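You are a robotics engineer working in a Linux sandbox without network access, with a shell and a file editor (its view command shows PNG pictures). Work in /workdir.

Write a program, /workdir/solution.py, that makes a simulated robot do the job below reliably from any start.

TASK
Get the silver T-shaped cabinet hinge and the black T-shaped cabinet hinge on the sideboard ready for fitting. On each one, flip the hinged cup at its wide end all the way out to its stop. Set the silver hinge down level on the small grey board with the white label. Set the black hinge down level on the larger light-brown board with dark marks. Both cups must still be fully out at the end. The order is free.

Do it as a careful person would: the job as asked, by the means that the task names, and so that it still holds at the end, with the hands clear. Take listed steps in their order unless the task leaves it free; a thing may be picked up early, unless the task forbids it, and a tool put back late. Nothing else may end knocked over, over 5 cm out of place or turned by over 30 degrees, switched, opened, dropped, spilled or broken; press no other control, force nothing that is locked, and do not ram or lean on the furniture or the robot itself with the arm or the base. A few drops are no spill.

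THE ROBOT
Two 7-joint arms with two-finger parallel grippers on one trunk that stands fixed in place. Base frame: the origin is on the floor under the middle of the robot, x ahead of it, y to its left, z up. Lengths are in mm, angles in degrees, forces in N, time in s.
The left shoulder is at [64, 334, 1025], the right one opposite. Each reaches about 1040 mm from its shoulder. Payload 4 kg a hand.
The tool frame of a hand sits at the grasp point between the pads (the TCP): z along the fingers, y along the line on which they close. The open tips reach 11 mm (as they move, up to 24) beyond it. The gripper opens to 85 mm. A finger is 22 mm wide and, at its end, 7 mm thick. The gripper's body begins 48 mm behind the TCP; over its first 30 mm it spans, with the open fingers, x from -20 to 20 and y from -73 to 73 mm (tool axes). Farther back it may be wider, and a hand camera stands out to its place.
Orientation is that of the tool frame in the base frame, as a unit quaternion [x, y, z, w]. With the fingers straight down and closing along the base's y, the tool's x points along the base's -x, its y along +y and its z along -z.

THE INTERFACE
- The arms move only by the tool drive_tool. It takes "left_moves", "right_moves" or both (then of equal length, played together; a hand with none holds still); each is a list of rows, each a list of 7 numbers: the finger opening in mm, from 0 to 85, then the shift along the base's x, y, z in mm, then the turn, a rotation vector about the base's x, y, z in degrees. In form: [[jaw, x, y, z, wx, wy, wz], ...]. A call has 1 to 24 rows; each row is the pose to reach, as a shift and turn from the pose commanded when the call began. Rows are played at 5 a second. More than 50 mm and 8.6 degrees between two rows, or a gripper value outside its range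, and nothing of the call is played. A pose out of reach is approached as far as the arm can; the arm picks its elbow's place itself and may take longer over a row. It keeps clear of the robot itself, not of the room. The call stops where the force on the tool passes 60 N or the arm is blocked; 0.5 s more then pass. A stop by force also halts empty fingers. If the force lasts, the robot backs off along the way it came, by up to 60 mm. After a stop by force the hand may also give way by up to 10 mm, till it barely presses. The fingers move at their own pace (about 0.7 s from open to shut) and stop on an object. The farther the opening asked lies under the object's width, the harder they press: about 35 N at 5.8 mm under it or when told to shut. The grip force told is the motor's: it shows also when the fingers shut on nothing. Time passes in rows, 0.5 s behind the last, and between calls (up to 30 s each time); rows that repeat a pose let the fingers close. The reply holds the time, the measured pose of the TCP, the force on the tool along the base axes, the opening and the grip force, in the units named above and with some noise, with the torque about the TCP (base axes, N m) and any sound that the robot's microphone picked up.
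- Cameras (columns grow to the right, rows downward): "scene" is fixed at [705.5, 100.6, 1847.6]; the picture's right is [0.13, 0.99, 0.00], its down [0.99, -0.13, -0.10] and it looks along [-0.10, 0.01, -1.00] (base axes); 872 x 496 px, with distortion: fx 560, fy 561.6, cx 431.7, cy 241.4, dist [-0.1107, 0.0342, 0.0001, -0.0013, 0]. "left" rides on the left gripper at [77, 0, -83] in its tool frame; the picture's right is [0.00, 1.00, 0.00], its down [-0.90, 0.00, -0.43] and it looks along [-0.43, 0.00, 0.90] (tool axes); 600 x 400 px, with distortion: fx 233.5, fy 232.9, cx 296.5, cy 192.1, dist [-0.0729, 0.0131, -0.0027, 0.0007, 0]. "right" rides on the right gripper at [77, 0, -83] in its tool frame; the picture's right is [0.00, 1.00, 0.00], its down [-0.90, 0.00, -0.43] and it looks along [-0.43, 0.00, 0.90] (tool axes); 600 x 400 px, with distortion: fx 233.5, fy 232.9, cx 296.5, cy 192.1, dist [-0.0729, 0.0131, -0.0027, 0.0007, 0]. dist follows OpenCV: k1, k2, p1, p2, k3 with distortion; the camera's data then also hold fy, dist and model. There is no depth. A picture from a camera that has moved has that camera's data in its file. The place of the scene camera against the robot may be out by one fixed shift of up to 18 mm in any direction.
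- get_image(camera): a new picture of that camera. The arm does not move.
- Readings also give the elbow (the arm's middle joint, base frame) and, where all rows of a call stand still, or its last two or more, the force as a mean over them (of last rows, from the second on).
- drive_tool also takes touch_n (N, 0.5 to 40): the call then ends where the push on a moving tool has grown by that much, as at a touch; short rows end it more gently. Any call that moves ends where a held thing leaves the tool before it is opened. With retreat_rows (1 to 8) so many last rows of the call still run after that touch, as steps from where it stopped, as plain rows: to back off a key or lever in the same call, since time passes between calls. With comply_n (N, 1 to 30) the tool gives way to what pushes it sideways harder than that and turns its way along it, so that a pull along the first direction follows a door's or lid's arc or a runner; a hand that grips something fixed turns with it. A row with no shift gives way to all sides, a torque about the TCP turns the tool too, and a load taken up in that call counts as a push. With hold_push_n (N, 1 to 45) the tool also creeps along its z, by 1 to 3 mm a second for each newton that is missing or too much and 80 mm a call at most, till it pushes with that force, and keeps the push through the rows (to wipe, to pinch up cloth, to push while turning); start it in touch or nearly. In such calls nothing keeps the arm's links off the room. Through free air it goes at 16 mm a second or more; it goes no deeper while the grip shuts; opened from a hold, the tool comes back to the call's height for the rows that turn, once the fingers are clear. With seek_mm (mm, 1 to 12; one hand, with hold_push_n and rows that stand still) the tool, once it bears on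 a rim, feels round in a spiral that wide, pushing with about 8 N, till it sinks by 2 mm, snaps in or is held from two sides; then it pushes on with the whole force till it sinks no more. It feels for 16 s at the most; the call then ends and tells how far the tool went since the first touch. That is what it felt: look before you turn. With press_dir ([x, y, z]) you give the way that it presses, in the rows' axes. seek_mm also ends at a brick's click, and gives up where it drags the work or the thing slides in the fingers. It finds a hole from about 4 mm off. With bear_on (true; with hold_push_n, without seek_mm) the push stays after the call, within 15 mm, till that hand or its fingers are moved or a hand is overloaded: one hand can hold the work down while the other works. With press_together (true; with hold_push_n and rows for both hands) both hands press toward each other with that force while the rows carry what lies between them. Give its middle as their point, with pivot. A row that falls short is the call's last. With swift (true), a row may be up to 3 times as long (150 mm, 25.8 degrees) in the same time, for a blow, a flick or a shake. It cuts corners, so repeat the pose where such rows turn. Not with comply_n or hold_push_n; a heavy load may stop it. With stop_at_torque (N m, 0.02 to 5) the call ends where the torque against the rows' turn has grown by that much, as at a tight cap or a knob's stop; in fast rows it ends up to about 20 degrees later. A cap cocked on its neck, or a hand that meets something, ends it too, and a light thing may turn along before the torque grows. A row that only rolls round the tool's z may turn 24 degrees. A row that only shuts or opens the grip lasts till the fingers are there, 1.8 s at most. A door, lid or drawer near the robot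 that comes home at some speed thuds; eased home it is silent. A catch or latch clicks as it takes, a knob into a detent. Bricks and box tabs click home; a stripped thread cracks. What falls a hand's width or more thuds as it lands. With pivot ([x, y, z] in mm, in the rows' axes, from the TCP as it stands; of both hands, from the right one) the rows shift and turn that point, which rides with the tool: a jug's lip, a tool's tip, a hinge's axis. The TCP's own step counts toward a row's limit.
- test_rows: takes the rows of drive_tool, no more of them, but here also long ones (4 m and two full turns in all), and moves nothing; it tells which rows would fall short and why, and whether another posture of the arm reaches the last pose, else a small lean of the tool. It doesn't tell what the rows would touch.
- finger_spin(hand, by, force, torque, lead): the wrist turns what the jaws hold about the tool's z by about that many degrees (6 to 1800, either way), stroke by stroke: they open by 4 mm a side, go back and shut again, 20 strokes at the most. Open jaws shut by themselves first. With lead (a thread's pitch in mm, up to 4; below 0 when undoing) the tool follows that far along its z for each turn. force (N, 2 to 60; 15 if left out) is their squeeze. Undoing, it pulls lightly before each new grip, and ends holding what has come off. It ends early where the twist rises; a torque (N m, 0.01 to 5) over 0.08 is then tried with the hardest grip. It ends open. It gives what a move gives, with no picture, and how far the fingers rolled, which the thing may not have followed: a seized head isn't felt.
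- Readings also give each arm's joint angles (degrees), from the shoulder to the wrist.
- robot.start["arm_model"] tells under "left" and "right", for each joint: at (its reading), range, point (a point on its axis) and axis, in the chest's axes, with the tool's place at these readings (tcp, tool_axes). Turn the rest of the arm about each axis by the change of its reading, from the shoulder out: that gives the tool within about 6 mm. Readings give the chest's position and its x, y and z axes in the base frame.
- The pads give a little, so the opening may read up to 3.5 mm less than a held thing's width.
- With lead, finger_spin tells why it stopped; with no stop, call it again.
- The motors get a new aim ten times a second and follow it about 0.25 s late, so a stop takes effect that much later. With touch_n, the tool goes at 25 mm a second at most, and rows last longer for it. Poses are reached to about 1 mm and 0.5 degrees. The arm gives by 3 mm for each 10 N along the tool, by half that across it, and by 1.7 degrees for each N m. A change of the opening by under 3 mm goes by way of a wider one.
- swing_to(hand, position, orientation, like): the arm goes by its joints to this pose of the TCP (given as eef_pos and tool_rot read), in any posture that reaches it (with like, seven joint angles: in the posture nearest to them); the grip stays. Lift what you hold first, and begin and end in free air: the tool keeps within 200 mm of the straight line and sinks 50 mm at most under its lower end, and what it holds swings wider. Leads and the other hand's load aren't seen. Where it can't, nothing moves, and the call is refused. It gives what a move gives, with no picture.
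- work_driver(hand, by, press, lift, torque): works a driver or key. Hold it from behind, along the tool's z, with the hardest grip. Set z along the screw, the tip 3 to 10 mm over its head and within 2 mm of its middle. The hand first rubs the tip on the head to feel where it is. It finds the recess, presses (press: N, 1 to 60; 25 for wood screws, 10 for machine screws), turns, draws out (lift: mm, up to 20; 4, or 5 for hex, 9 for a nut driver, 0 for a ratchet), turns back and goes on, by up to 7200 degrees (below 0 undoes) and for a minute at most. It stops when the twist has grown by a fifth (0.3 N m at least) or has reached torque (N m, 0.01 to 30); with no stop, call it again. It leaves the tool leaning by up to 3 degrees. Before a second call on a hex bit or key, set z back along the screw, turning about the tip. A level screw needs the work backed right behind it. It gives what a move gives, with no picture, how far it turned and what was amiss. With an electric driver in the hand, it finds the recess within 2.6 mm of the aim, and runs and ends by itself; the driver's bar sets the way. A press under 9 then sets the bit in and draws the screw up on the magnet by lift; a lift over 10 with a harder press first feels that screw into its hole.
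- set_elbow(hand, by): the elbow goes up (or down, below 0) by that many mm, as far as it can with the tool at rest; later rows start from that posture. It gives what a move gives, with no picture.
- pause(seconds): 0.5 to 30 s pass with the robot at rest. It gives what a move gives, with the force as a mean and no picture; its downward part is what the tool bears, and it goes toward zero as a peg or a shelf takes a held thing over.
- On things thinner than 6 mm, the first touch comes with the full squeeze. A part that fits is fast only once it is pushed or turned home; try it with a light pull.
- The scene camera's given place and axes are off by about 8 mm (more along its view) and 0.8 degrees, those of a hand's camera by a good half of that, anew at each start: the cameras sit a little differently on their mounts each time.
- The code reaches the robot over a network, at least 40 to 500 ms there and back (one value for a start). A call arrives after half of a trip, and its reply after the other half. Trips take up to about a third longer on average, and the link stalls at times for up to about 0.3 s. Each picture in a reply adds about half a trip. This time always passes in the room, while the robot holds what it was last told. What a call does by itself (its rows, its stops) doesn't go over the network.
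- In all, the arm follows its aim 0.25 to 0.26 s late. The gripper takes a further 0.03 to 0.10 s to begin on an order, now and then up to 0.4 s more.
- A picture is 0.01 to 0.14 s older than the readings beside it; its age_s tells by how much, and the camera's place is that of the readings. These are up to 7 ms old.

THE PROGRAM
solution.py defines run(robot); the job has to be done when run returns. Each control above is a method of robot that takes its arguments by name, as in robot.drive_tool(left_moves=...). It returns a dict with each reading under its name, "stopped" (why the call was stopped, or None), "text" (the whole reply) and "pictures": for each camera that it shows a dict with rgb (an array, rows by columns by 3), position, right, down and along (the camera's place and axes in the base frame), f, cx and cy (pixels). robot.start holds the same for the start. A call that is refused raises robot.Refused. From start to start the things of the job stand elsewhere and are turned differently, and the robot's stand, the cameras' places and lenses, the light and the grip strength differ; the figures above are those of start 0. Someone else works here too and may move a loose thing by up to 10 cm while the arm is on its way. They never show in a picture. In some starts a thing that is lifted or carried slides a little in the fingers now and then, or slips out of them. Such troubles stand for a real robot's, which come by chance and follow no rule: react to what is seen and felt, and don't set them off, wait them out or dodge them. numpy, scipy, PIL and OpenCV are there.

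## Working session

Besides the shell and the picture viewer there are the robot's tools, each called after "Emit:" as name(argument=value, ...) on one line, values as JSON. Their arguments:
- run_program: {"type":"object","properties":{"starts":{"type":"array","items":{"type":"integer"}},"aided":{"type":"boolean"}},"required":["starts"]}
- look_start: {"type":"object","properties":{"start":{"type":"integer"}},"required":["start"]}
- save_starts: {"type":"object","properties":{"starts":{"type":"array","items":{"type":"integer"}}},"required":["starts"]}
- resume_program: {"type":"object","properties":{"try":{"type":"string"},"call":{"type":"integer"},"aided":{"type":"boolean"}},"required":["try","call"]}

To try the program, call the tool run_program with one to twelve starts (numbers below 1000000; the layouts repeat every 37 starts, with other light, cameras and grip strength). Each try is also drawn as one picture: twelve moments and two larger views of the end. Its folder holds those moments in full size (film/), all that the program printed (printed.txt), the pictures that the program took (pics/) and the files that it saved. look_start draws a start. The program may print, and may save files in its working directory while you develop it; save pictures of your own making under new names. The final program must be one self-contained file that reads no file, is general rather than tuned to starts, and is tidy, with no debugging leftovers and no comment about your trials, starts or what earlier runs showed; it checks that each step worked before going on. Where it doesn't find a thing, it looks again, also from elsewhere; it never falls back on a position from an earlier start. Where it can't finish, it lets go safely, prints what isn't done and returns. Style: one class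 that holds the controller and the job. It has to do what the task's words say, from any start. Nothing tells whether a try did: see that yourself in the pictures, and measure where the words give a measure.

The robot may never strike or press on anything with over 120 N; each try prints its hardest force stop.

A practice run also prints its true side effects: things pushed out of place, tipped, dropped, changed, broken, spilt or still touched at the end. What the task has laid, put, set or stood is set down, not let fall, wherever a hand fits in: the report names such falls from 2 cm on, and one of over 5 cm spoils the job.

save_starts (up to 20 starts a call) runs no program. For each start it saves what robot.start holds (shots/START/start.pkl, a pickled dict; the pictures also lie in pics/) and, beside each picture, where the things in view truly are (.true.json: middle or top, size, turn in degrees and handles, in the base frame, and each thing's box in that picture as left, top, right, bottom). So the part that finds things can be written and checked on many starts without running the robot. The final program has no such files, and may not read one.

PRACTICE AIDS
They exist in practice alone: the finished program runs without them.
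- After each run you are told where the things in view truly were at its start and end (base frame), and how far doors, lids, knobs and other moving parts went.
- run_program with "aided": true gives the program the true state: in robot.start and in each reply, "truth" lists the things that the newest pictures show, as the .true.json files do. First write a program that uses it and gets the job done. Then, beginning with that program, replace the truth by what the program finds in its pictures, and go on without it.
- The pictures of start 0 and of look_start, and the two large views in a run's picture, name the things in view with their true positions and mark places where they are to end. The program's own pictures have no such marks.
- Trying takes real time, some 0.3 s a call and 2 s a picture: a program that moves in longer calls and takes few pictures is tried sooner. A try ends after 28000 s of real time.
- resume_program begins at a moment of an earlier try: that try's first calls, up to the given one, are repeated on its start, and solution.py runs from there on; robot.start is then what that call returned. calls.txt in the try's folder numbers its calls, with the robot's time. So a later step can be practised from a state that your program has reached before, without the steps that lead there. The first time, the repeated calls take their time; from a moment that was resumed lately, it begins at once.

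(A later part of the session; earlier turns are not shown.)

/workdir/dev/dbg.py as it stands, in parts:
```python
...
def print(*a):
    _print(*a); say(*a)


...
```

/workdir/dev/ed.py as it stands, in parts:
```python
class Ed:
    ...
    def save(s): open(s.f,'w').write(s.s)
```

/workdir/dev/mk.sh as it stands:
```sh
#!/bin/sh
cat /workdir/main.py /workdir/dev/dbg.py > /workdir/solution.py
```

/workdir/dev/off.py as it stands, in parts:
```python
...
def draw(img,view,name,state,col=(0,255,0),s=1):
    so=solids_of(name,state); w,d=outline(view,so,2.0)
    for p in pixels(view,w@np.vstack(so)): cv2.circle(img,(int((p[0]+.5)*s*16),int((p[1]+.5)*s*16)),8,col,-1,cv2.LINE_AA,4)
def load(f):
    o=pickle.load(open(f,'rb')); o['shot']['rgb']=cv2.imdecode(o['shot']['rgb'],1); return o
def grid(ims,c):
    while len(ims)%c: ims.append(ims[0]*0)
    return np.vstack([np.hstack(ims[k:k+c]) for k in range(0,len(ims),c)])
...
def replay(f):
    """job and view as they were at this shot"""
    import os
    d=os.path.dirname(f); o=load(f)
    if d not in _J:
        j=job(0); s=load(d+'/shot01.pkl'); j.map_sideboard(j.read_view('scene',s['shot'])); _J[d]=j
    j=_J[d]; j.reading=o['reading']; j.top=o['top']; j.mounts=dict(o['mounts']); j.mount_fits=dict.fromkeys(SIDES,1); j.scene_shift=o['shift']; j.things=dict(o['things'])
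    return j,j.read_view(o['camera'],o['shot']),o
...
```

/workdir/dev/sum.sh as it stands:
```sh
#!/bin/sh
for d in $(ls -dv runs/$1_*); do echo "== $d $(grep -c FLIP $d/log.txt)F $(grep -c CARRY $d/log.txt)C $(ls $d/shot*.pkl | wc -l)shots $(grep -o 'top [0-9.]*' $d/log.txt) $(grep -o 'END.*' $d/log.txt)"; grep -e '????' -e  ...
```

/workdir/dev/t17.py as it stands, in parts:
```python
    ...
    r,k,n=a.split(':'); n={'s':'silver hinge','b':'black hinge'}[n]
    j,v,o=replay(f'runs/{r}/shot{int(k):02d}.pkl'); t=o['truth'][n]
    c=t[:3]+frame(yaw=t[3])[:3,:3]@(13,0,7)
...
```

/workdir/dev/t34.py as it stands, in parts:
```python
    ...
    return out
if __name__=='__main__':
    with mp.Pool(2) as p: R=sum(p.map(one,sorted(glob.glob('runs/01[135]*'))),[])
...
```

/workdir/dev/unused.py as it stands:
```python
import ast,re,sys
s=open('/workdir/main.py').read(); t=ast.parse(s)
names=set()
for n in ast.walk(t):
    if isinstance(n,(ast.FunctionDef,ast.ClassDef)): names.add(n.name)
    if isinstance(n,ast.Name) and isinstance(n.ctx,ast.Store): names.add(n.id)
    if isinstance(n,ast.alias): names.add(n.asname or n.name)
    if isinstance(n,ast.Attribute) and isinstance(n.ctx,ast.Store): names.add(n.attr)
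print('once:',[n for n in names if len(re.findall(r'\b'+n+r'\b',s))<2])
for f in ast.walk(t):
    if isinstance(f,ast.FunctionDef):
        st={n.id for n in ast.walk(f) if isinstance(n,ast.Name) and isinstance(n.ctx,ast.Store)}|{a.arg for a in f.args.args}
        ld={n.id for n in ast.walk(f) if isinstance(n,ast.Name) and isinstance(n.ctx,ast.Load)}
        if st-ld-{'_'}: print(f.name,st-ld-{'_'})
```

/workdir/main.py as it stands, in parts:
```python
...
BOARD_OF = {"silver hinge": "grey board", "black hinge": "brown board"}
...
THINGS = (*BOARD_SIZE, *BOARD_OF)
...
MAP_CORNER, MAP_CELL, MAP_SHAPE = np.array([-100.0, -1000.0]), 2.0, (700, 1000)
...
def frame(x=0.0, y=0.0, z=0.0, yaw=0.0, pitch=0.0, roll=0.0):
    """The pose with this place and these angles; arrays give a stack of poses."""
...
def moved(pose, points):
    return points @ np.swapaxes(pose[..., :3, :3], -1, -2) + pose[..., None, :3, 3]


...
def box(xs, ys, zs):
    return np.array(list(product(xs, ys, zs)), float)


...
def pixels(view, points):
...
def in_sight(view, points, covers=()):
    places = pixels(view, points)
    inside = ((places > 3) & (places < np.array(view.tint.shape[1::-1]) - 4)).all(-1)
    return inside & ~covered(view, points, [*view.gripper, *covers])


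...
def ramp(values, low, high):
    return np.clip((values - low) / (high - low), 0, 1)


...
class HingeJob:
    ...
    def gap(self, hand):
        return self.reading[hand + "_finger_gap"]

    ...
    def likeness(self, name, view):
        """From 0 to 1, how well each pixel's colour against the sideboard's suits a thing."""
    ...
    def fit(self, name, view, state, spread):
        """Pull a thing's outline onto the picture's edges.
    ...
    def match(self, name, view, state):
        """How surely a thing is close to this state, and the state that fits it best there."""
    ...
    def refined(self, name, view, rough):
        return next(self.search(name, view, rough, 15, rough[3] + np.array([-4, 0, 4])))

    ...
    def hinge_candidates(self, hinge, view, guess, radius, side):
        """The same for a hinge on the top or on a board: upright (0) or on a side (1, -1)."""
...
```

View /tmp/a.png

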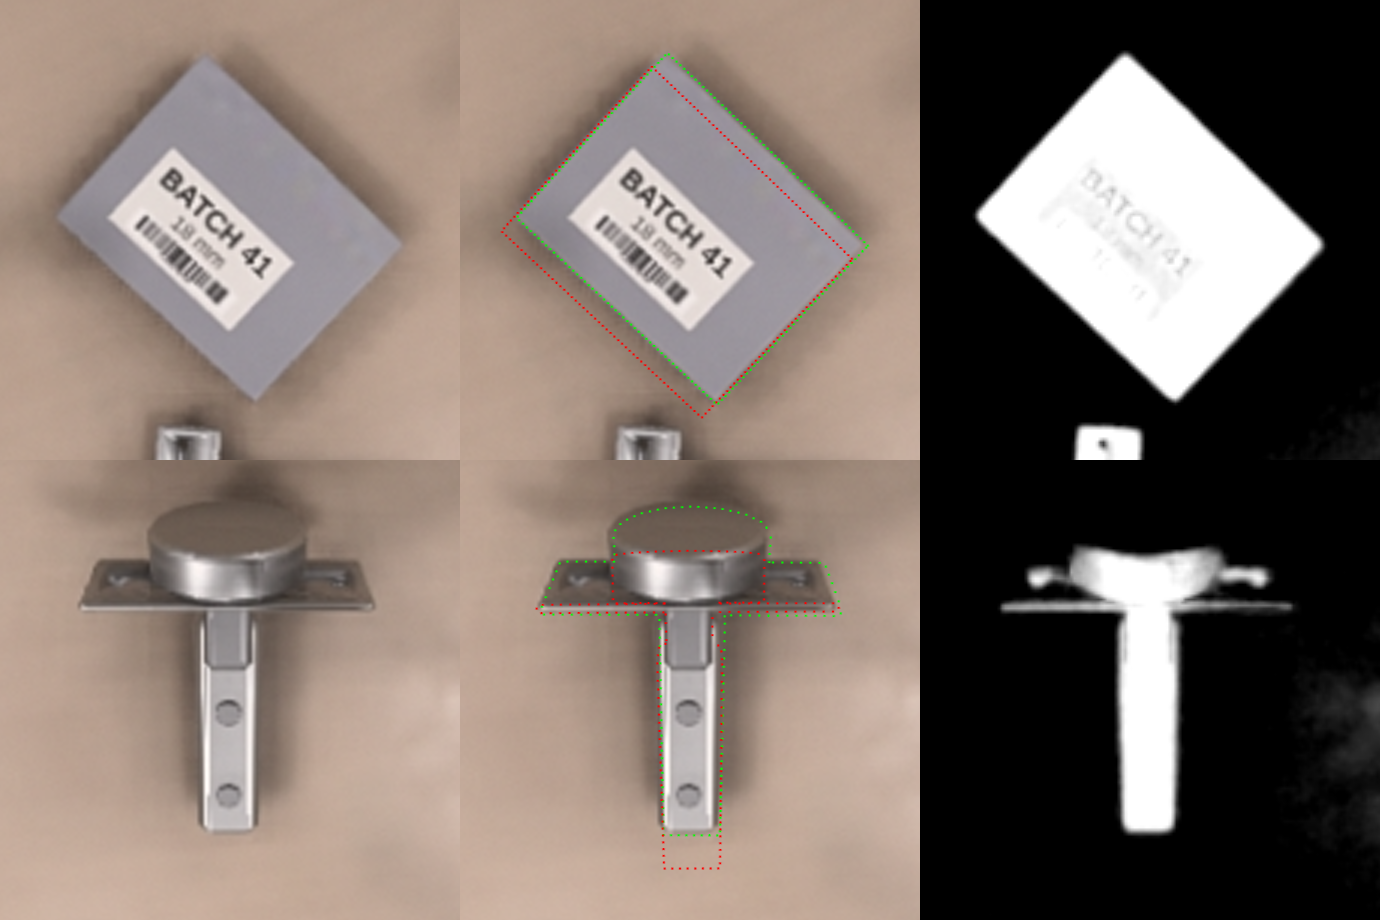

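```bash
cd /workdir; python3 - <<'E'
import sys; sys.path.insert(0,'/workdir')
from dev.ed import Ed
e=Ed()
e.rep('''            state = self.fit(name, view, state, (9, 9, 0, 9, 0, 0, 0))[0]
            _, on_edge, visible = self.fit(name, view, state, (20, 20, 20, 9, 0, 0, 0))
''','''            flat = (9, 9, 0, 9, 0, 0, 0)
            state = self.fit(name, view, state, flat)[0]
            loose, on_edge, visible = self.fit(name, view, state, (20, 20, 20, 9, 0, 0, 0))
            state = self.fit(name, view, np.array([*loose[:2], state[2], *loose[3:]]), flat)[0]
''')
e.save()
E
cat > dev/t35.py <<'E'
from dev.off import *
import glob, multiprocessing as mp
cv2.setNumThreads(1)
def one(d):
    out=[]
    for f in sorted(glob.glob(d+'/shot*.pkl'))[1:7]:
        j,v,o=replay(f)
        if o['camera'] not in j.mounts or j.gap(o['camera'])<83: continue
        for n in THINGS:
            if n not in o['truth']: continue
            t=o['truth'][n].copy()
            if np.isnan(t[6]) or t[6]>10: continue
            for m in BOARD_OF:
                if m in o['truth'] and not np.isnan(o['truth'][m][6]): j.things[m]=o['truth'][m]
            s=t
            for _ in range(2): s,q,vis=j.fit(n,v,s,(30,30,30,9,0,0,0))
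            e=v.eye-t[:3]
            if q>0.85 and vis>0.9: out.append((d,f[-6:-4],o['camera'],n,s[2]-920,np.linalg.norm(e),np.degrees(np.arccos(e[2]/np.linalg.norm(e))),np.degrees(np.arccos(-v.axes[2]@e/np.linalg.norm(e)))))
    return out
if __name__=='__main__':
    with mp.Pool(2) as p: R=sum(p.map(one,sorted(glob.glob('runs/01[1359]*'))),[])
    pickle.dump(R,open('lev.pkl','wb'))
    for n in THINGS:
        T=np.array([r[4:] for r in R if r[3]==n])
        for name,col,cuts in (('dist',1,(0,230,290,350,999)),('slant',2,(0,15,30,45,90)),('off',3,(0,15,30,90))):
            print(n,name,' | '.join('%d-: n%d %.1f+-%.1f'%(a,len(S),S.mean(),S.std()) for a,b in zip(cuts,cuts[1:]) for S in [T[(T[:,col]>=a)&(T[:,col]<b),0]] if len(S)))
    for r in R:
        if '019_start79' in r[0]: print(r[1:4],np.array(r[4:]))
E
OMP_NUM_THREADS=1 OPENBLAS_NUM_THREADS=1 python3 -m dev.t35
```

```text
grey board dist 0-: n5 -1.9+-0.2 | 230-: n27 1.3+-0.6 | 290-: n18 -0.5+-1.3 | 350-: n13 -1.3+-1.4
grey board slant 0-: n27 1.3+-0.6 | 15-: n14 -0.3+-1.1 | 30-: n18 -1.2+-1.3 | 45-: n4 -2.5+-0.8
grey board off 0-: n30 1.2+-0.7 | 15-: n8 -0.1+-1.2 | 30-: n25 -1.4+-1.2
brown board dist 230-: n11 -0.3+-0.3 | 290-: n21 -0.7+-1.5 | 350-: n8 -0.5+-1.5
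brown board slant 0-: n11 -0.3+-0.3 | 15-: n19 -0.5+-1.4 | 30-: n8 -0.5+-1.5 | 45-: n2 -2.0+-1.1
brown board off 0-: n30 -0.4+-1.2 | 30-: n10 -0.8+-1.5
silver hinge dist 0-: n30 -3.8+-2.3 | 230-: n31 -2.8+-1.6 | 290-: n6 -9.9+-6.6 | 350-: n8 -13.9+-10.9
silver hinge slant 0-: n44 -2.6+-1.0 | 15-: n18 -4.8+-2.3 | 30-: n9 -14.2+-9.0 | 45-: n4 -11.1+-9.7
silver hinge off 0-: n60 -3.2+-1.9 | 15-: n2 -6.9+-2.0 | 30-: n13 -12.8+-9.6
black hinge dist 0-: n2 -0.6+-0.0 | 230-: n28 -2.9+-1.3 | 290-: n16 -5.6+-2.4 | 350-: n12 -5.5+-2.1
black hinge slant 0-: n29 -2.9+-1.3 | 15-: n10 -6.1+-2.8 | 30-: n13 -4.5+-2.2 | 45-: n6 -5.8+-2.3
black hinge off 0-: n30 -3.1+-1.6 | 15-: n7 -6.0+-3.3 | 30-: n21 -4.8+-2.2
('02', 'left', 'grey board') [  0.51 276.27   6.25  11.43]
('02', 'left', 'black hinge') [ -6.09 405.7   47.4   47.94]
('03', 'right', 'brown board') [  4.72 303.96  26.13  11.21]
('04', 'right', 'grey board') [  1.9  296.82  26.13  29.2 ]
('04', 'right', 'silver hinge') [ -0.55 267.34   4.59   8.92]
('05', 'right', 'black hinge') [  0.2  267.09   4.37   8.97]
('06', 'left', 'grey board') [ -1.6  210.39  32.61  31.74]
('06', 'left', 'silver hinge') [ -3.49 193.37  23.59   1.32]
('07', 'left', 'grey board') [ -2.19 227.33  38.96  42.96]
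('07', 'left', 'silver hinge') [ -2.68 191.71  22.76   2.49]
```

```bash
cd /workdir; python3 - <<'E'
import pickle,numpy as np
R=pickle.load(open('lev.pkl','rb'))
runs=sorted({r[0] for r in R})
def est(mode):
    out=[]
    for d in runs:
        S=[r for r in R if r[0]==d and 'board' in r[3] and r[1]<='05']
        own=[r for r in S if (r[1],r[3]) in (('02','grey board'),('03','brown board'))]
        if len(own)<2: continue
        out.append(mode(np.array([r[4:] for r in own]),np.array([r[4:] for r in S])))
    out=np.array(out); return 'n%d mean %.2f sd %.2f min %.1f max %.1f'%(len(out),out.mean(),out.std(),out.min(),out.max())
print('now',est(lambda o,a:o[:,0].mean()))
for k in (12,20,30): print('w',k,est(lambda o,a:np.average(o[:,0],weights=1/(1+(o[:,2]/k)**2))))
print('all mean',est(lambda o,a:a[:,0].mean()))
print('all median',est(lambda o,a:np.median(a[:,0])))
print('min',est(lambda o,a:o[:,0].min()))
for k in (12,20): print('all w',k,est(lambda o,a:np.average(a[:,0],weights=1/(1+(a[:,2]/k)**2))))
E
grep -o "top [0-9.]*" runs/011_start13/log.txt runs/013_start41/log.txt
```

```text
now n15 mean 0.32 sd 0.91 min -1.0 max 2.6
w 12 n15 mean 0.48 sd 0.75 min -0.9 max 1.6
w 20 n15 mean 0.43 sd 0.77 min -0.9 max 1.7
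w 30 n15 mean 0.39 sd 0.81 min -1.0 max 2.1
all mean n15 mean -0.11 sd 0.97 min -1.6 max 2.4
all median n15 mean -0.29 sd 0.99 min -2.5 max 1.9
min n15 mean -0.65 sd 0.84 min -2.6 max 0.5
all w 12 n15 mean 0.33 sd 0.85 min -1.4 max 1.5
all w 20 n15 mean 0.21 sd 0.85 min -1.4 max 1.8
runs/011_start13/log.txt:top 920.5
runs/013_start41/log.txt:top 920.9
```

```bash
cd /workdir; python3 - <<'E'
import sys; sys.path.insert(0,'/workdir')
from dev.ed import Ed
e=Ed()
e.rep("rough, levels = dict(self.things), []","rough, levels, weights = dict(self.things), [], []")
e.rep('''                levels.append(board[2])
                self.top = np.mean(levels)
''','''                sight = view.eye - board[:3]
                slant = np.linalg.norm(sight[:2]) / sight[2]
                levels.append(board[2])
                weights.append(1 / (1 + (4 * slant) ** 2))
                self.top = np.average(levels, weights=weights)
''')
e.save()
E
export OMP_NUM_THREADS=1 OPENBLAS_NUM_THREADS=1; timeout 3000 python3 -m dev.ev lwn sb 'runs/019_start7[89]/shot*.pkl' 'runs/019_start8[02]/shot*.pkl' 'runs/015_start5[23]/shot*.pkl' 'runs/015_start49/shot*.pkl' > /tmp/ev.txt 2>&1; cut -c1-170 /tmp/ev.txt
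```

```text
Still running in the background as job /tmp/bash_jobs.1000/eea49cb1d670 (pid 6504).
```

```bash
cut -c1-150 /tmp/ev.txt
```

```text
bla board open l 16/16 sure [0.9  0.93 0.99] rms [1.4 0.6 0.3 0.8] cupmin -2 t 4.2
bla board open w 16/16 sure [0.91 0.96 0.99] rms [1.4 0.6 0.3 1.3] cupmin -5 t 4.2
bla table open l 20/20 sure [0.91 0.94 0.97] rms [1.3 0.4 0.4 0.9] cupmin -1 t 3.8
bla table open w 20/20 sure [0.93 0.95 0.98] rms [1.3 0.4 0.4 0.9] cupmin -1 t 3.8
bla table shut l 28/28 sure [0.88 0.9  0.98] rms [1.2 1.2 0.4 0. ] cupmin 0 t 4.3
bla table shut w 28/28 sure [0.9  0.92 0.98] rms [1.2 1.2 0.4 0. ] cupmin 0 t 4.3
sil board open l 32/34 sure [0.78 0.82 0.88] rms [1.3 0.9 0.8 2.5] cupmin -8 t 13.9
      015_start49:18 r 0.80 [  1.   1.  -1. -13.] [ -1. -15. 285.]
      015_start49:26 r 0.86 [  6.  -1.  -2. -17.] [-57.  56. 296.]
sil board open w 26/34 sure [0.67 0.74 0.87] rms [1.6 0.9 0.8 2.4] cupmin -8 t 13.9
      015_start49:18 r 0.75 [ 14.   1. 179.   0.] [ -1. -15. 285.]
      015_start49:26 r 0.76 [   9.    5.  -41. -100.] [-57.  56. 296.]
      015_start53:15 r 0.71 None [ 66. 183. 156.]
      015_start53:21 r 0.69 None [ 11.  -8. 277.]
      019_start78:13 l 0.82 [-83.  83. 159.  -7.] [ 85.  -4. 178.]
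      019_start78:22 l 0.74 [ -43.   60.   79. -100.] [ 83.  -4. 179.]
sil table open l 23/25 sure [0.75 0.78 0.93] rms [1.3 0.5 0.5 2.8] cupmin -10 t 13.6
      019_start79:10 l 0.88 [  4.   0.   0. -11.] [-43.   1. 187.]
      019_start79:11 l 0.87 [  6.   0.   1. -16.] [-44.   1. 188.]
sil table open w 23/25 sure [0.75 0.78 0.95] rms [1.3 0.6 0.6 2.4] cupmin -10 t 13.6
      019_start79:10 l 0.78 [  4.   0.   1. -11.] [-43.   1. 187.]
      019_start79:14 l 0.83 [ 10.  -0.   1. -26.] [-72.   1. 175.]
sil table shut l 24/24 sure [0.72 0.8  0.98] rms [1.1 0.6 0.5 0. ] cupmin 0 t 7.8
sil table shut w 23/24 sure [0.73 0.78 0.99] rms [1.1 0.6 0.5 0. ] cupmin 0 t 7.8
      019_start79:06 l 0.77 [-12.   0.  -1. 100.] [-77.  -0. 175.]
neg 13 accepted ['015_start53:07'] [0.57 0.59 0.63 0.68 0.69 0.69 0.7  0.72]
```

```bash
cd /workdir; cat > dev/t36.py <<'E'
from dev.off import *
cv2.setNumThreads(1)
ims=[]; n='silver hinge'
for a in sys.argv[1:]:
    r,k=a.split(':'); f=f'runs/{r}/shot{int(k):02d}.pkl'; j,v,o=replay(f); rng=np.random.default_rng(sum(map(ord,f)))
    for m,t in o['truth'].items():
        if not np.isnan(t[6]): j.things[m]=t.copy()
    t=o['truth'][n].copy(); t[2]+=j.top-920
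    rng.uniform(size=3); a_=rng.uniform(0,6.3); g=t+np.r_[np.array([np.cos(a_),np.sin(a_)])*rng.uniform(10,100),0,rng.uniform(-70,70),0,0,0]
    print(a,'true match %.2f'%j.match(n,v,t)[0],'search at truth %.2f'%j.refined(n,v,t)[0])
    best=(0,None)
    for side in (0,1,-1):
        src=j.hinge_candidates(n,v,g,130,side)
        for rank in range(4 if side==0 else 1):
            M=[j.match(n,v,s) for s in next(src)]
            if M:
                m=max(M,key=first); best=max(best,m,key=first); print('   side',side,'rank',rank,'%.2f'%m[0],(m[1]-t).round())
    S=2; img=cv2.resize(o['shot']['rgb'][...,::-1],None,fx=S,fy=S,interpolation=cv2.INTER_CUBIC)
    draw(img,v,n,best[1],(0,0,255),S)
    like=cv2.resize(cv2.cvtColor(np.uint8(255*j.likeness(n,v)),cv2.COLOR_GRAY2BGR),None,fx=S,fy=S)
    c=(pixels(v,(t[None,:3]+best[1][:3])/2+(0,0,15))[0]*S).astype(int); h=190
    ims+=[cv2.copyMakeBorder(x,900,900,900,900,0)[c[1]+900-h:c[1]+900+h,c[0]+900-h:c[0]+900+h] for x in (img,like)]
cv2.imwrite('/tmp/a.png',grid(ims,4))
E
OMP_NUM_THREADS=1 python3 -m dev.t36 015_start49:18 015_start49:26 019_start78:13 019_start78:22
```

```text
015_start49:18 true match 0.80 search at truth 0.36
   side 0 rank 0 0.75 [  8. -11.   0. 179.   0.   0.   0.]
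   side 0 rank 1 0.74 [  8. -11.   0. 179.   0.   0.   0.]
   side 0 rank 2 0.56 [ 26.  14.   0.  -2.   0.   0. -16.]
   side 1 rank 0 0.73 [ 11.   4.  20.  -8.  16.  89. -12.]
   side -1 rank 0 0.70 [  -0.   -8.   26.   10.   17. -176.  -21.]
015_start49:26 true match 0.84 search at truth 0.25
   side 0 rank 0 0.69 [ -7. -13.   0.   2.   0.   0. -14.]
   side 1 rank 0 0.71 [ -1. -19.  19.  -3.   6. 161. -36.]
   side -1 rank 0 0.76 [ -10.   -2.   13.  -41.    0. -180. -100.]
019_start78:13 true match 0.88 search at truth 0.37
   side 0 rank 0 0.71 [-11.  13.   0.   1.   0.   0. -39.]
   side 0 rank 1 0.61 [   9.   19.    0. -179.    0.    0.  -19.]
   side 0 rank 2 0.68 [-69.  92. -18.  75.   0.   0. -30.]
   side 0 rank 3 0.82 [-102.   59.  -18.  159.    0.    0.   -7.]
   side 1 rank 0 0.64 [-86.  -1.   2.  83.   9. 180. -69.]
   side -1 rank 0 0.65 [-15.   2.  11.   2.   3. -89.   0.]
019_start78:22 true match 0.87 search at truth 0.34
   side 0 rank 0 0.67 [-12.  13.   0.  -0.   0.   0. -39.]
   side 0 rank 1 0.59 [   8.   19.    0. -179.    0.    0.  -19.]
   side 0 rank 2 0.74 [ -57.   46.   -8.   79.    5.  -43. -100.]
   side 0 rank 3 0.58 [-69. 102. -18.  75.   0.   0. -15.]
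   side 1 rank 0 0.68 [-89.  -2.   0.  82.   6. 180. -71.]
   side -1 rank 0 0.62 [-16.   3.  11.   1.   3. -89.   0.]
```

View /tmp/a.png

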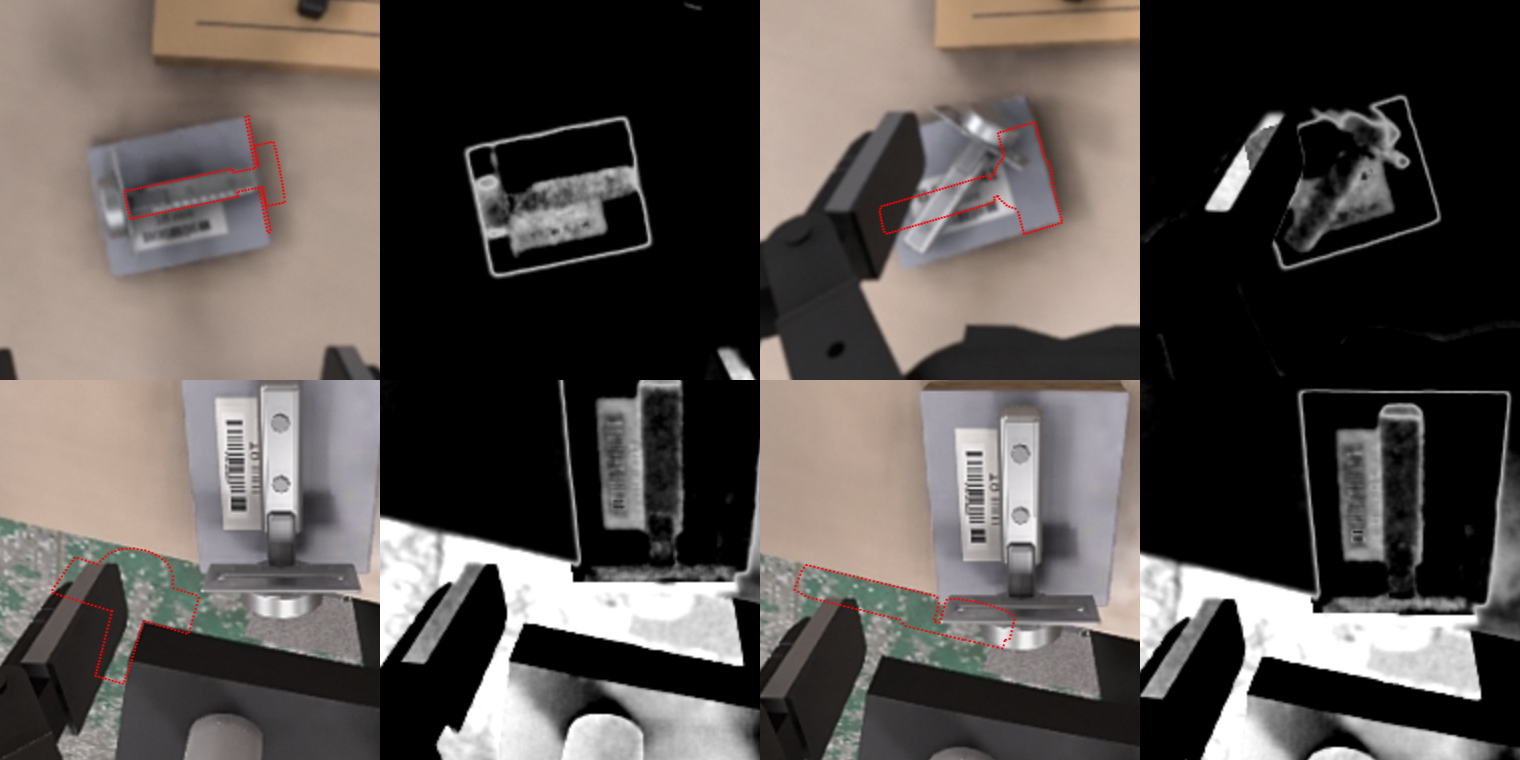

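```bash
cd /workdir; cp main.py dev/main_v5.py; python3 - <<'E'
import sys; sys.path.insert(0,'/workdir')
from dev.ed import Ed
e=Ed()
e.rep("self.bare = self.clutter = self.inland = self.off_top = None","self.mapped = self.bare = self.clutter = self.inland = None")
e.rep("        scores -= 0.3 * self.off_top[self.cells(middles)]\n","        scores -= self.doubt(middles)\n        apart = min(size / 2, np.max(radius) / 4)\n")
e.rep("axis=2) < size / 2] = -9.0","axis=2) < apart] = -9.0")
e.rep("            if light < -0.75 if name == \"silver hinge\" else light > -0.45:\n                return 0.0, state\n",
"            wrong_colour = light < -0.75 if name == \"silver hinge\" else light > -0.45\n            if wrong_colour or abs(state[5]) > 120:\n                return 0.0, state\n            on_edge -= self.doubt(state[:3])\n")
e.rep("        wood = np.uint8(wood & in_sight(view, points))\n","        self.mapped = in_sight(view, points)\n        wood = np.uint8(wood & self.mapped)\n")
e.rep("        self.off_top = (self.inland < -45) & in_sight(view, points)\n","")
e.rep('''    def unclutter(self):''','''    def doubt(self, points):
        """What a sighting loses for lying beyond the sideboard's edge."""
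        cells = self.cells(points)
        return 0.3 * ramp(self.inland[cells], -10, -50) * self.mapped[cells]

    def unclutter(self):''')
e.save()
E
grep -n "off_top" main.py dev/dbg.py dev/off.py dev/t22.py; OMP_NUM_THREADS=1 python3 -m dev.t36 015_start49:18 015_start49:26 019_start78:13 019_start78:22 015_start53:15 015_start53:21
```

```text
015_start49:18 true match 0.80 search at truth 0.36
   side 0 rank 0 0.75 [  8. -11.   0. 179.   0.   0.   0.]
   side 0 rank 1 0.83 [ 1.  1.  0. -0.  0.  0.  0.]
   side 0 rank 2 0.63 [ -6. -19.   0. 179.   0.   0.   0.]
   side 0 rank 3 0.60 [-12. -10.   0.  -0.   0.   0. -46.]
   side 1 rank 0 0.73 [ 11.   4.  20.  -8.  16.  89. -12.]
   side -1 rank 0 0.69 [ 16.  -8.  11. 177.   4. -91. -20.]
015_start49:26 true match 0.84 search at truth 0.25
   side 0 rank 0 0.69 [ -7. -13.   0.   2.   0.   0. -14.]
   side 0 rank 1 0.70 [ -8. -14.   0.  -1.   0.  -0. -36.]
   side 0 rank 3 0.70 [ -8. -13.   0.   1.   0.   0. -15.]
   side 1 rank 0 0.67 [ -2. -26.  23.  -6.  16. 105.   0.]
   side -1 rank 0 0.00 [ -10.   -2.   13.  -41.    0. -180. -100.]
019_start78:13 true match 0.88 search at truth 0.37
   side 0 rank 0 0.71 [-11.  13.   0.   1.   0.   0. -39.]
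   side 0 rank 1 0.70 [-11.  13.   0.   1.   0.   0. -40.]
   side 0 rank 2 0.68 [-69.  92. -18.  75.   0.   0. -30.]
   side 0 rank 3 0.72 [-12.  13.   0.   0.   0.   0. -35.]
   side 1 rank 0 0.65 [-22.  17.  11.  -2.   4.  91. -31.]
   side -1 rank 0 0.65 [-15.   2.  11.   2.   3. -89.   0.]
019_start78:22 true match 0.87 search at truth 0.34
   side 0 rank 0 0.67 [-13.  13.   0.  -1.   0.   0.  -3.]
   side 0 rank 1 0.71 [ -5.  15.   0.  -0.   0.   0. -26.]
   side 0 rank 2 0.71 [ -5.  15.   0.  -0.   0.   0. -26.]
   side 0 rank 3 0.74 [ -57.   46.   -8.   79.    5.  -43. -100.]
   side 1 rank 0 0.63 [-21.  17.  11.  -1.   4.  91. -36.]
   side -1 rank 0 0.62 [-16.   3.  11.   1.   3. -89.   0.]
015_start53:15 true match 0.88 search at truth 0.32
   side 0 rank 0 0.71 [-6. 13.  0. -1.  0.  0.  0.]
   side 0 rank 1 0.71 [-6. 13.  0. -1.  0.  0.  0.]
   side 0 rank 2 0.62 [  9. -33.  11. 183.   4.  92. -34.]
   side 0 rank 3 0.61 [ 23. -25.   0.  -3.   0.   0.  -5.]
   side 1 rank 0 0.57 [ -2. -20.  21. -25.  17.  95. -28.]
   side -1 rank 0 0.54 [-11.   2.  20. -14.  16. -88.  -5.]
015_start53:21 true match 0.88 search at truth 0.33
   side 0 rank 0 0.64 [-15.  10.   0.   3.   0.   0. -11.]
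   side 0 rank 1 0.89 [-1.  0.  0. -1.  0.  0. -2.]
   side 0 rank 2 0.62 [-15.  11.   0.   3.   0.   0. -10.]
   side 0 rank 3 0.54 [-21.   1.   0. 181.   0.   0.  -6.]
   side 1 rank 0 0.52 [-111.  -23.    2.   37.   16.   88.   -5.]
   side -1 rank 0 0.69 [-13.   9.  20.  14.  16. -88.   0.]
```

```bash
cd /workdir; python3 - <<'E'
import sys; sys.path.insert(0,'/workdir')
from dev.ed import Ed
e=Ed()
e.rep('''            yield [np.append(place, state[3:]) for score, state in found[:3] if score > 0.2
                   for place in moved(frame(*state[:6]), box((0, -7, 7), (0,), (0,)))]
''','''            yield [np.append(place, state[3:]) for score, state in found[:3] if score > 0.2
                   for place in moved(frame(*state[:6]), NUDGES)]
''')
e.rep('''MAP_CORNER, MAP_CELL''','''# Shifts along and across a hinge from which its outline is fitted.
NUDGES = np.array([[0, 0, 0], [-7, 0, 0], [7, 0, 0], [7, -12, 0], [7, 12, 0]])

MAP_CORNER, MAP_CELL''')
e.save()
E
export OMP_NUM_THREADS=1 OPENBLAS_NUM_THREADS=1; timeout 3000 python3 -m dev.ev wn s 'runs/019_start7[89]/shot*.pkl' 'runs/019_start8[02]/shot*.pkl' 'runs/015_start5[23]/shot*.pkl' 'runs/015_start49/shot*.pkl' > /tmp/ev.txt 2>&1; cut -c1-170 /tmp/ev.txt
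```

```text
Still running in the background as job /tmp/bash_jobs.1000/caaa5ebc0bb7 (pid 6748).
```

```bash
J=/tmp/bash_jobs.1000/caaa5ebc0bb7; for i in $(seq 1 55); do [ -f $J/rc ] && break; sleep 10; done; cat $J/rc; cut -c1-150 /tmp/ev.txt
```

```text
0
sil board open w 32/34 sure [0.67 0.83 0.88] rms [1.6 0.9 0.8 2.1] cupmin -8 t 23.9
      015_start49:26 r 0.82 [  5.  -1.  -2. -16.] [-57.  56. 296.]
      019_start79:16 l 0.67 None [-62.   2. 174.]
sil table open w 24/25 sure [0.75 0.78 0.93] rms [1.5 0.6 0.7 2.8] cupmin -10 t 17.3
      019_start79:14 l 0.79 [ 10.  -0.   1. -27.] [-72.   1. 175.]
sil table shut w 23/24 sure [0.72 0.79 0.98] rms [1.1 0.6 0.4 0. ] cupmin 0 t 11.9
      019_start79:07 l 0.72 None [-74.   1. 174.]
neg 13 accepted ['015_start53:07'] [0.48 0.52 0.56 0.63 0.65 0.69 0.69 0.72]
```

```bash
cd /workdir; awk 'length>100' main.py; python3 dev/unused.py; sh dev/mk.sh; cp main.py dev/main_v6.py
```

```text
once: ['__init__']
```

Emit:
run_program(starts=[79,83,84,85,86,87,88,89], aided=true)

```text
start 79: the program ran to its end; ended at 324 s after 151 calls; force stops 0; side effects: none; picture: runs/020_start79/film.png
truly, at the start (base frame, mm): cup hinge cup middle [511.0, 157.0, 927.0], turned to -0.0 degrees (shut 0.0, open 100.0); cup hinge middle [486.0, 110.0, 927.0], turned -118.0 degrees; board coupon middle [601.0, 103.0, 929.0], turned -156.0 degrees; cup hinge cup middle [464.0, -132.0, 927.0], turned to -0.0 degrees (shut 0.0, open 100.0); cup hinge middle [493.0, -177.0, 927.0], turned -58.0 degrees; rough beech front middle [928.0, -223.0, 930.0], turned 160.0 degrees
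truly, at the end (base frame, mm): cup hinge cup middle [633.0, 117.0, 962.0], turned to 100.0 degrees (shut 0.0, open 100.0); cup hinge middle [588.0, 97.0, 945.0], turned -156.0 degrees; board coupon middle [601.0, 103.0, 929.0], turned -156.0 degrees; cup hinge cup middle [961.0, -221.0, 964.0], turned to 100.0 degrees (shut 0.0, open 100.0); cup hinge middle [912.0, -222.0, 947.0], turned -179.0 degrees; rough beech front middle [928.0, -223.0, 930.0], turned 160.0 degrees
truly, parts that move: cup hinge cup turns from 0 (shut) to 100 (open) degrees: -0 at the start, -0 to -0 on the way, -0 at the end; cup hinge cup turns from 0 (shut) to 100 (open) degrees: -0 at the start, -0 to -0 on the way, -0 at the end; left case latch turns from 0 (shut) to 100 (open) degrees: 100 at the start, 100 to 100 on the way, 100 at the end; tool case lid turns from 180 (shut) to 0 (open) degrees: -0 at the start, -0 to -0 on the way, -0 at the end; cup hinge cup turns from 0 (shut) to 100 (open) degrees: 0 at the start, 0 to 0 on the way, 0 at the end; cup hinge cup turns from 0 (shut) to 100 (open) degrees: -0 at the start, -0 to -0 on the way, -0 at the end; cup hinge cup turns from 0 (shut) to 100 (open) degrees: -0 at the start, -0 to -0 on the way, -0 at the end; cup hinge cup turns from 0 (shut) to 100 (open) degrees: 0 at the start, 0 to 0.1 on the way, 0.1 at the end

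start 83: the program ran to its end; ended at 343 s after 166 calls; force stops 0; side effects: none; picture: runs/020_start83/film.png
truly, at the start (base frame, mm): cup hinge cup middle [481.0, 254.0, 927.0], turned to -0.0 degrees (shut 0.0, open 100.0); cup hinge middle [485.0, 201.0, 927.0], turned -85.0 degrees; board coupon middle [530.0, -25.0, 929.0], turned -124.0 degrees; cup hinge cup middle [632.0, 37.0, 927.0], turned to -0.0 degrees (shut 0.0, open 100.0); cup hinge middle [629.0, -16.0, 927.0], turned -93.0 degrees; rough beech front middle [792.0, 117.0, 930.0], turned 38.0 degrees
truly, at the end (base frame, mm): cup hinge cup middle [552.0, 5.0, 962.0], turned to 100.0 degrees (shut 0.0, open 100.0); cup hinge middle [524.0, -36.0, 945.0], turned -124.0 degrees; board coupon middle [530.0, -25.0, 929.0], turned -124.0 degrees; cup hinge cup middle [830.0, 116.0, 964.0], turned to 100.0 degrees (shut 0.0, open 100.0); cup hinge middle [780.0, 117.0, 947.0], turned 178.0 degrees; rough beech front middle [792.0, 117.0, 930.0], turned 38.0 degrees
truly, parts that move: cup hinge cup turns from 0 (shut) to 100 (open) degrees: -0 at the start, -0 to 72.7 on the way, 72.7 at the end; cup hinge cup turns from 0 (shut) to 100 (open) degrees: -0 at the start, -0 to -0 on the way, 0 at the end; cup hinge cup turns from 0 (shut) to 100 (open) degrees: 0 at the start, 0 to 0 on the way, 0 at the end; cup hinge cup turns from 0 (shut) to 100 (open) degrees: 36.6 at the start, 36.6 to 36.7 on the way, 36.7 at the end; cup hinge cup turns from 0 (shut) to 100 (open) degrees: 72.7 at the start, 72.7 to 72.7 on the way, 72.7 at the end; cup hinge cup turns from 0 (shut) to 100 (open) degrees: 72.7 at the start, 72.7 to 72.7 on the way, 72.7 at the end;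 cup hinge cup turns from 0 (shut) to 100 (open) degrees: 100 at the start, 100 to 100 on the way, 100 at the end; cup hinge cup turns from 0 (shut) to 100 (open) degrees: 100 at the start, 100 to 100 on the way, 100 at the end

start 84: the program ran to its end; ended at 370 s after 171 calls; force stops 0; side effects: none; picture: runs/020_start84/film.png
truly, at the start (base frame, mm): cup hinge cup middle [232.0, 564.0, 927.0], turned to -0.0 degrees (shut 0.0, open 100.0); cup hinge middle [280.0, 586.0, 927.0], turned 25.0 degrees; board coupon middle [373.0, 524.0, 929.0], turned 83.0 degrees; cup hinge cup middle [544.0, 380.0, 927.0], turned to -0.0 degrees (shut 0.0, open 100.0); cup hinge middle [592.0, 401.0, 927.0], turned 23.0 degrees; rough beech front middle [665.0, 735.0, 930.0], turned -45.0 degrees; left case latch middle [731.0, 99.0, 934.0], turned to 100.0 degrees (shut 0.0, open 100.0)
truly, at the end (base frame, mm): cup hinge cup middle [377.0, 557.0, 962.0], turned to 100.0 degrees (shut 0.0, open 100.0); cup hinge middle [371.0, 508.0, 945.0], turned -97.0 degrees; board coupon middle [373.0, 524.0, 929.0], turned 83.0 degrees; cup hinge cup middle [623.0, 707.0, 964.0], turned to 100.0 degrees (shut 0.0, open 100.0); cup hinge middle [671.0, 720.0, 947.0], turned 15.0 degrees; rough beech front middle [665.0, 735.0, 930.0], turned -45.0 degrees
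truly, parts that move: cup hinge cup turns from 0 (shut) to 100 (open) degrees: -0 at the start, -0 to -0 on the way, -0 at the end; cup hinge cup turns from 0 (shut) to 100 (open) degrees: -0 at the start, -0 to 73.1 on the way, 73.1 at the end; left case latch turns from 0 (shut) to 100 (open) degrees: 100 at the start, 100 to 100 on the way, 100 at the end; cup hinge cup turns from 0 (shut) to 100 (open) degrees: -0 at the start, -0 to -0 on the way, -0 at the end; cup hinge cup turns from 0 (shut) to 100 (open) degrees: 36.7 at the start, 36.7 to 36.9 on the way, 36.9 at the end; cup hinge cup turns from 0 (shut) to 100 (open) degrees: 36.9 at the start, 36.9 to 36.9 on the way, 36.9 at the end; cup hinge cup turns from 0 (shut) to 100 (open) degrees: 70.5 at the start, 70.5 to 70.5 on the way, 70.5 at the end; cup hinge cup turns from 0 (shut) to 100 (open) degrees: 70.7 at the start, 70.7 to 70.7 on the way, 70.7 at the end

start 85: the program ran to its end; ended at 285 s after 144 calls; force stops 0; side effects: none; picture: runs/020_start85/film.png
truly, at the start (base frame, mm): cup hinge cup middle [480.0, 333.0, 927.0], turned to -0.0 degrees (shut 0.0, open 100.0); cup hinge middle [472.0, 281.0, 927.0], turned -99.0 degrees; board coupon middle [753.0, 27.0, 929.0], turned -59.0 degrees; cup hinge cup middle [519.0, 182.0, 927.0], turned to -0.0 degrees (shut 0.0, open 100.0); cup hinge middle [531.0, 131.0, 927.0], turned -76.0 degrees; rough beech front middle [693.0, 212.0, 930.0], turned -9.0 degrees
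truly, at the end (base frame, mm): cup hinge cup middle [723.0, 50.0, 962.0], turned to 100.0 degrees (shut 0.0, open 100.0); cup hinge middle [762.0, 19.0, 945.0], turned -39.0 degrees; board coupon middle [753.0, 27.0, 929.0], turned -59.0 degrees; cup hinge cup middle [662.0, 230.0, 964.0], turned to 100.0 degrees (shut 0.0, open 100.0); cup hinge middle [705.0, 206.0, 947.0], turned -29.0 degrees; rough beech front middle [693.0, 212.0, 930.0], turned -9.0 degrees
truly, parts that move: cup hinge cup turns from 0 (shut) to 100 (open) degrees: -0 at the start, -0 to -0 on the way, -0 at the end; cup hinge cup turns from 0 (shut) to 100 (open) degrees: -0 at the start, -0 to -0 on the way, -0 at the end; cup hinge cup turns from 0 (shut) to 100 (open) degrees: -0 at the start, -0 to -0 on the way, -0 at the end; cup hinge cup turns from 0 (shut) to 100 (open) degrees: 0 at the start, 0 to 0 on the way, 0 at the end; cup hinge cup turns from 0 (shut) to 100 (open) degrees: -0 at the start, -0 to -0 on the way, -0 at the end; cup hinge cup turns from 0 (shut) to 100 (open) degrees: 0.1 at the start, 0.1 to 0.1 on the way, 0.1 at the end; cup hinge cup turns from 0 (shut) to 100 (open) degrees: 37.1 at the start, 37.1 to 37.4 on the way, 37.4 at the end; cup hinge cup turns from 0 (shut) to 100 (open) degrees: 37.4 at the start, 37.4 to 37.4 on the way, 37.4 at the end

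start 86: the program ran to its end; ended at 323 s after 163 calls; force stops 0; side effects: none; picture: runs/020_start86/film.png
truly, at the start (base frame, mm): cup hinge cup middle [536.0, 102.0, 927.0], turned to -0.0 degrees (shut 0.0, open 100.0); cup hinge middle [565.0, 57.0, 927.0], turned -58.0 degrees; board coupon middle [717.0, -83.0, 929.0], turned -58.0 degrees; cup hinge cup middle [440.0, 24.0, 927.0], turned to -0.0 degrees (shut 0.0, open 100.0); cup hinge middle [473.0, -17.0, 927.0], turned -51.0 degrees; rough beech front middle [888.0, -112.0, 930.0], turned -72.0 degrees; left case latch middle [587.0, -397.0, 934.0], turned to 100.0 degrees (shut 0.0, open 100.0); hex socket middle [760.0, -380.0, 936.0], turned -90.0 degrees
truly, at the end (base frame, mm): cup hinge cup middle [687.0, -58.0, 962.0], turned to 100.0 degrees (shut 0.0, open 100.0); cup hinge middle [725.0, -89.0, 945.0], turned -38.0 degrees; board coupon middle [717.0, -83.0, 929.0], turned -58.0 degrees; cup hinge cup middle [925.0, -107.0, 964.0], turned to 100.0 degrees (shut 0.0, open 100.0); cup hinge middle [876.0, -114.0, 947.0], turned -172.0 degrees; rough beech front middle [888.0, -112.0, 930.0], turned -72.0 degrees
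truly, parts that move: cup hinge cup turns from 0 (shut) to 100 (open) degrees: -0 at the start, -0 to -0 on the way, -0 at the end; cup hinge cup turns from 0 (shut) to 100 (open) degrees: -0 at the start, -0 to -0 on the way, -0 at the end; left case latch turns from 0 (shut) to 100 (open) degrees: 100 at the start, 100 to 100 on the way, 100 at the end; tool case lid turns from 180 (shut) to 0 (open) degrees: -0 at the start, -0 to -0 on the way, -0 at the end; cup hinge cup turns from 0 (shut) to 100 (open) degrees: 35.7 at the start, 35.7 to 35.7 on the way, 35.7 at the end; cup hinge cup turns from 0 (shut) to 100 (open) degrees: 35.7 at the start, 35.7 to 35.7 on the way, 35.7 at the end; cup hinge cup turns from 0 (shut) to 100 (open) degrees: 73.5 at the start, 73.5 to 100 on the way, 100 at the end; cup hinge cup turns from 0 (shut) to 100 (open) degrees: 73.5 at the start, 73.5 to 73.5 on the way, 73.5 at the end

start 87: the program ran to its end; ended at 296 s after 134 calls; force stops 0; side effects: none; picture: runs/020_start87/film.png
truly, at the start (base frame, mm): cup hinge cup middle [490.0, 68.0, 927.0], turned to -0.0 degrees (shut 0.0, open 100.0); cup hinge middle [532.0, 35.0, 927.0], turned -38.0 degrees; board coupon middle [644.0, 132.0, 929.0], turned 76.0 degrees; cup hinge cup middle [686.0, -71.0, 927.0], turned to -0.0 degrees (shut 0.0, open 100.0); cup hinge middle [681.0, -124.0, 927.0], turned -95.0 degrees; rough beech front middle [845.0, -73.0, 930.0], turned 115.0 degrees
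truly, at the end (base frame, mm): cup hinge cup middle [639.0, 170.0, 962.0], turned to 100.0 degrees (shut 0.0, open 100.0); cup hinge middle [644.0, 121.0, 945.0], turned -84.0 degrees; board coupon middle [644.0, 132.0, 929.0], turned 76.0 degrees; cup hinge cup middle [877.0, -48.0, 964.0], turned to 100.0 degrees (shut 0.0, open 100.0); cup hinge middle [837.0, -76.0, 947.0], turned -145.0 degrees; rough beech front middle [845.0, -73.0, 930.0], turned 115.0 degrees
truly, parts that move: cup hinge cup turns from 0 (shut) to 100 (open) degrees: -0 at the start, -0 to -0 on the way, -0 at the end; cup hinge cup turns from 0 (shut) to 100 (open) degrees: -0 at the start, -0 to -0 on the way, -0 at the end; left case latch turns from 0 (shut) to 100 (open) degrees: 100 at the start, 100 to 100 on the way, 100 at the end; cup hinge cup turns from 0 (shut) to 100 (open) degrees: -0 at the start, -0 to -0 on the way, -0 at the end; cup hinge cup turns from 0 (shut) to 100 (open) degrees: 33.7 at the start, 33.7 to 33.7 on the way, 33.7 at the end; cup hinge cup turns from 0 (shut) to 100 (open) degrees: 33.8 at the start, 33.8 to 33.8 on the way, 33.8 at the end; cup hinge cup turns from 0 (shut) to 100 (open) degrees: 33.7 at the start, 33.7 to 33.7 on the way, 33.7 at the end; cup hinge cup turns from 0 (shut) to 100 (open) degrees: 71.5 at the start, 71.5 to 71.5 on the way, 71.5 at the end

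start 88: the program ran to its end; ended at 323 s after 155 calls; force stops 0; side effects: none; picture: runs/020_start88/film.png
truly, at the start (base frame, mm): cup hinge cup middle [481.0, 123.0, 927.0], turned to -0.0 degrees (shut 0.0, open 100.0); cup hinge middle [529.0, 102.0, 927.0], turned -24.0 degrees; board coupon middle [528.0, -110.0, 929.0], turned 146.0 degrees; cup hinge cup middle [740.0, -181.0, 927.0], turned to -0.0 degrees (shut 0.0, open 100.0); cup hinge middle [699.0, -214.0, 927.0], turned -143.0 degrees; rough beech front middle [793.0, 145.0, 930.0], turned -74.0 degrees
truly, at the end (base frame, mm): cup hinge cup middle [499.0, -91.0, 962.0], turned to 100.0 degrees (shut 0.0, open 100.0); cup hinge middle [539.0, -118.0, 945.0], turned -34.0 degrees; board coupon middle [528.0, -110.0, 929.0], turned 146.0 degrees; cup hinge cup middle [820.0, 170.0, 964.0], turned to 100.0 degrees (shut 0.0, open 100.0); cup hinge middle [786.0, 135.0, 947.0], turned -135.0 degrees; rough beech front middle [793.0, 145.0, 930.0], turned -74.0 degrees
truly, parts that move: cup hinge cup turns from 0 (shut) to 100 (open) degrees: -0 at the start, -0 to -0 on the way, -0 at the end; cup hinge cup turns from 0 (shut) to 100 (open) degrees: -0 at the start, -0 to 100 on the way, 100 at the end; left case latch turns from 0 (shut) to 100 (open) degrees: 100 at the start, 100 to 100 on the way, 100 at the end; cup hinge cup turns from 0 (shut) to 100 (open) degrees: -0 at the start, -0 to -0 on the way, -0 at the end; cup hinge cup turns from 0 (shut) to 100 (open) degrees: -0 at the start, -0 to -0 on the way, -0 at the end; cup hinge cup turns from 0 (shut) to 100 (open) degrees: -0 at the start, -0 to -0 on the way, -0 at the end; cup hinge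 cup turns from 0 (shut) to 100 (open) degrees: -0 at the start, -0 to -0 on the way, 0 at the end; cup hinge cup turns from 0 (shut) to 100 (open) degrees: 35.9 at the start, 35.9 to 35.9 on the way, 35.9 at the end

start 89: the program ran to its end; ended at 394 s after 202 calls; force stops 0; side effects: none; picture: runs/020_start89/film.png
truly, at the start (base frame, mm): cup hinge cup middle [484.0, 207.0, 927.0], turned to -0.0 degrees (shut 0.0, open 100.0); cup hinge middle [475.0, 155.0, 927.0], turned -100.0 degrees; board coupon middle [588.0, 218.0, 929.0], turned 137.0 degrees; cup hinge cup middle [485.0, -170.0, 927.0], turned to -0.0 degrees (shut 0.0, open 100.0); cup hinge middle [535.0, -187.0, 927.0], turned -18.0 degrees; rough beech front middle [659.0, 30.0, 930.0], turned -166.0 degrees
truly, at the end (base frame, mm): cup hinge cup middle [619.0, 189.0, 962.0], turned to 100.0 degrees (shut 0.0, open 100.0); cup hinge middle [584.0, 223.0, 945.0], turned 137.0 degrees; board coupon middle [588.0, 218.0, 929.0], turned 137.0 degrees; cup hinge cup middle [628.0, 34.0, 964.0], turned to 100.0 degrees (shut 0.0, open 100.0); cup hinge middle [677.0, 28.0, 947.0], turned -6.0 degrees; rough beech front middle [659.0, 30.0, 930.0], turned -166.0 degrees
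truly, parts that move: cup hinge cup turns from 0 (shut) to 100 (open) degrees: -0 at the start, -0 to -0 on the way, -0 at the end; cup hinge cup turns from 0 (shut) to 100 (open) degrees: -0 at the start, -0 to -0 on the way, -0 at the end; left case latch turns from 0 (shut) to 100 (open) degrees: 100 at the start, 100 to 100 on the way, 100 at the end; cup hinge cup turns from 0 (shut) to 100 (open) degrees: 0 at the start, 0 to 0 on the way, 0 at the end; cup hinge cup turns from 0 (shut) to 100 (open) degrees: -0 at the start, -0 to -0 on the way, -0 at the end; cup hinge cup turns from 0 (shut) to 100 (open) degrees: -0 at the start, -0 to -0 on the way, -0 at the end; cup hinge cup turns from 0 (shut) to 100 (open) degrees: -0 at the start, -0 to -0 on the way, -0 at the end; cup hinge cup turns from 0 (shut) to 100 (open) degrees: 35.2 at the start, 35.2 to 35.2 on the way, 35.2 at the end
```

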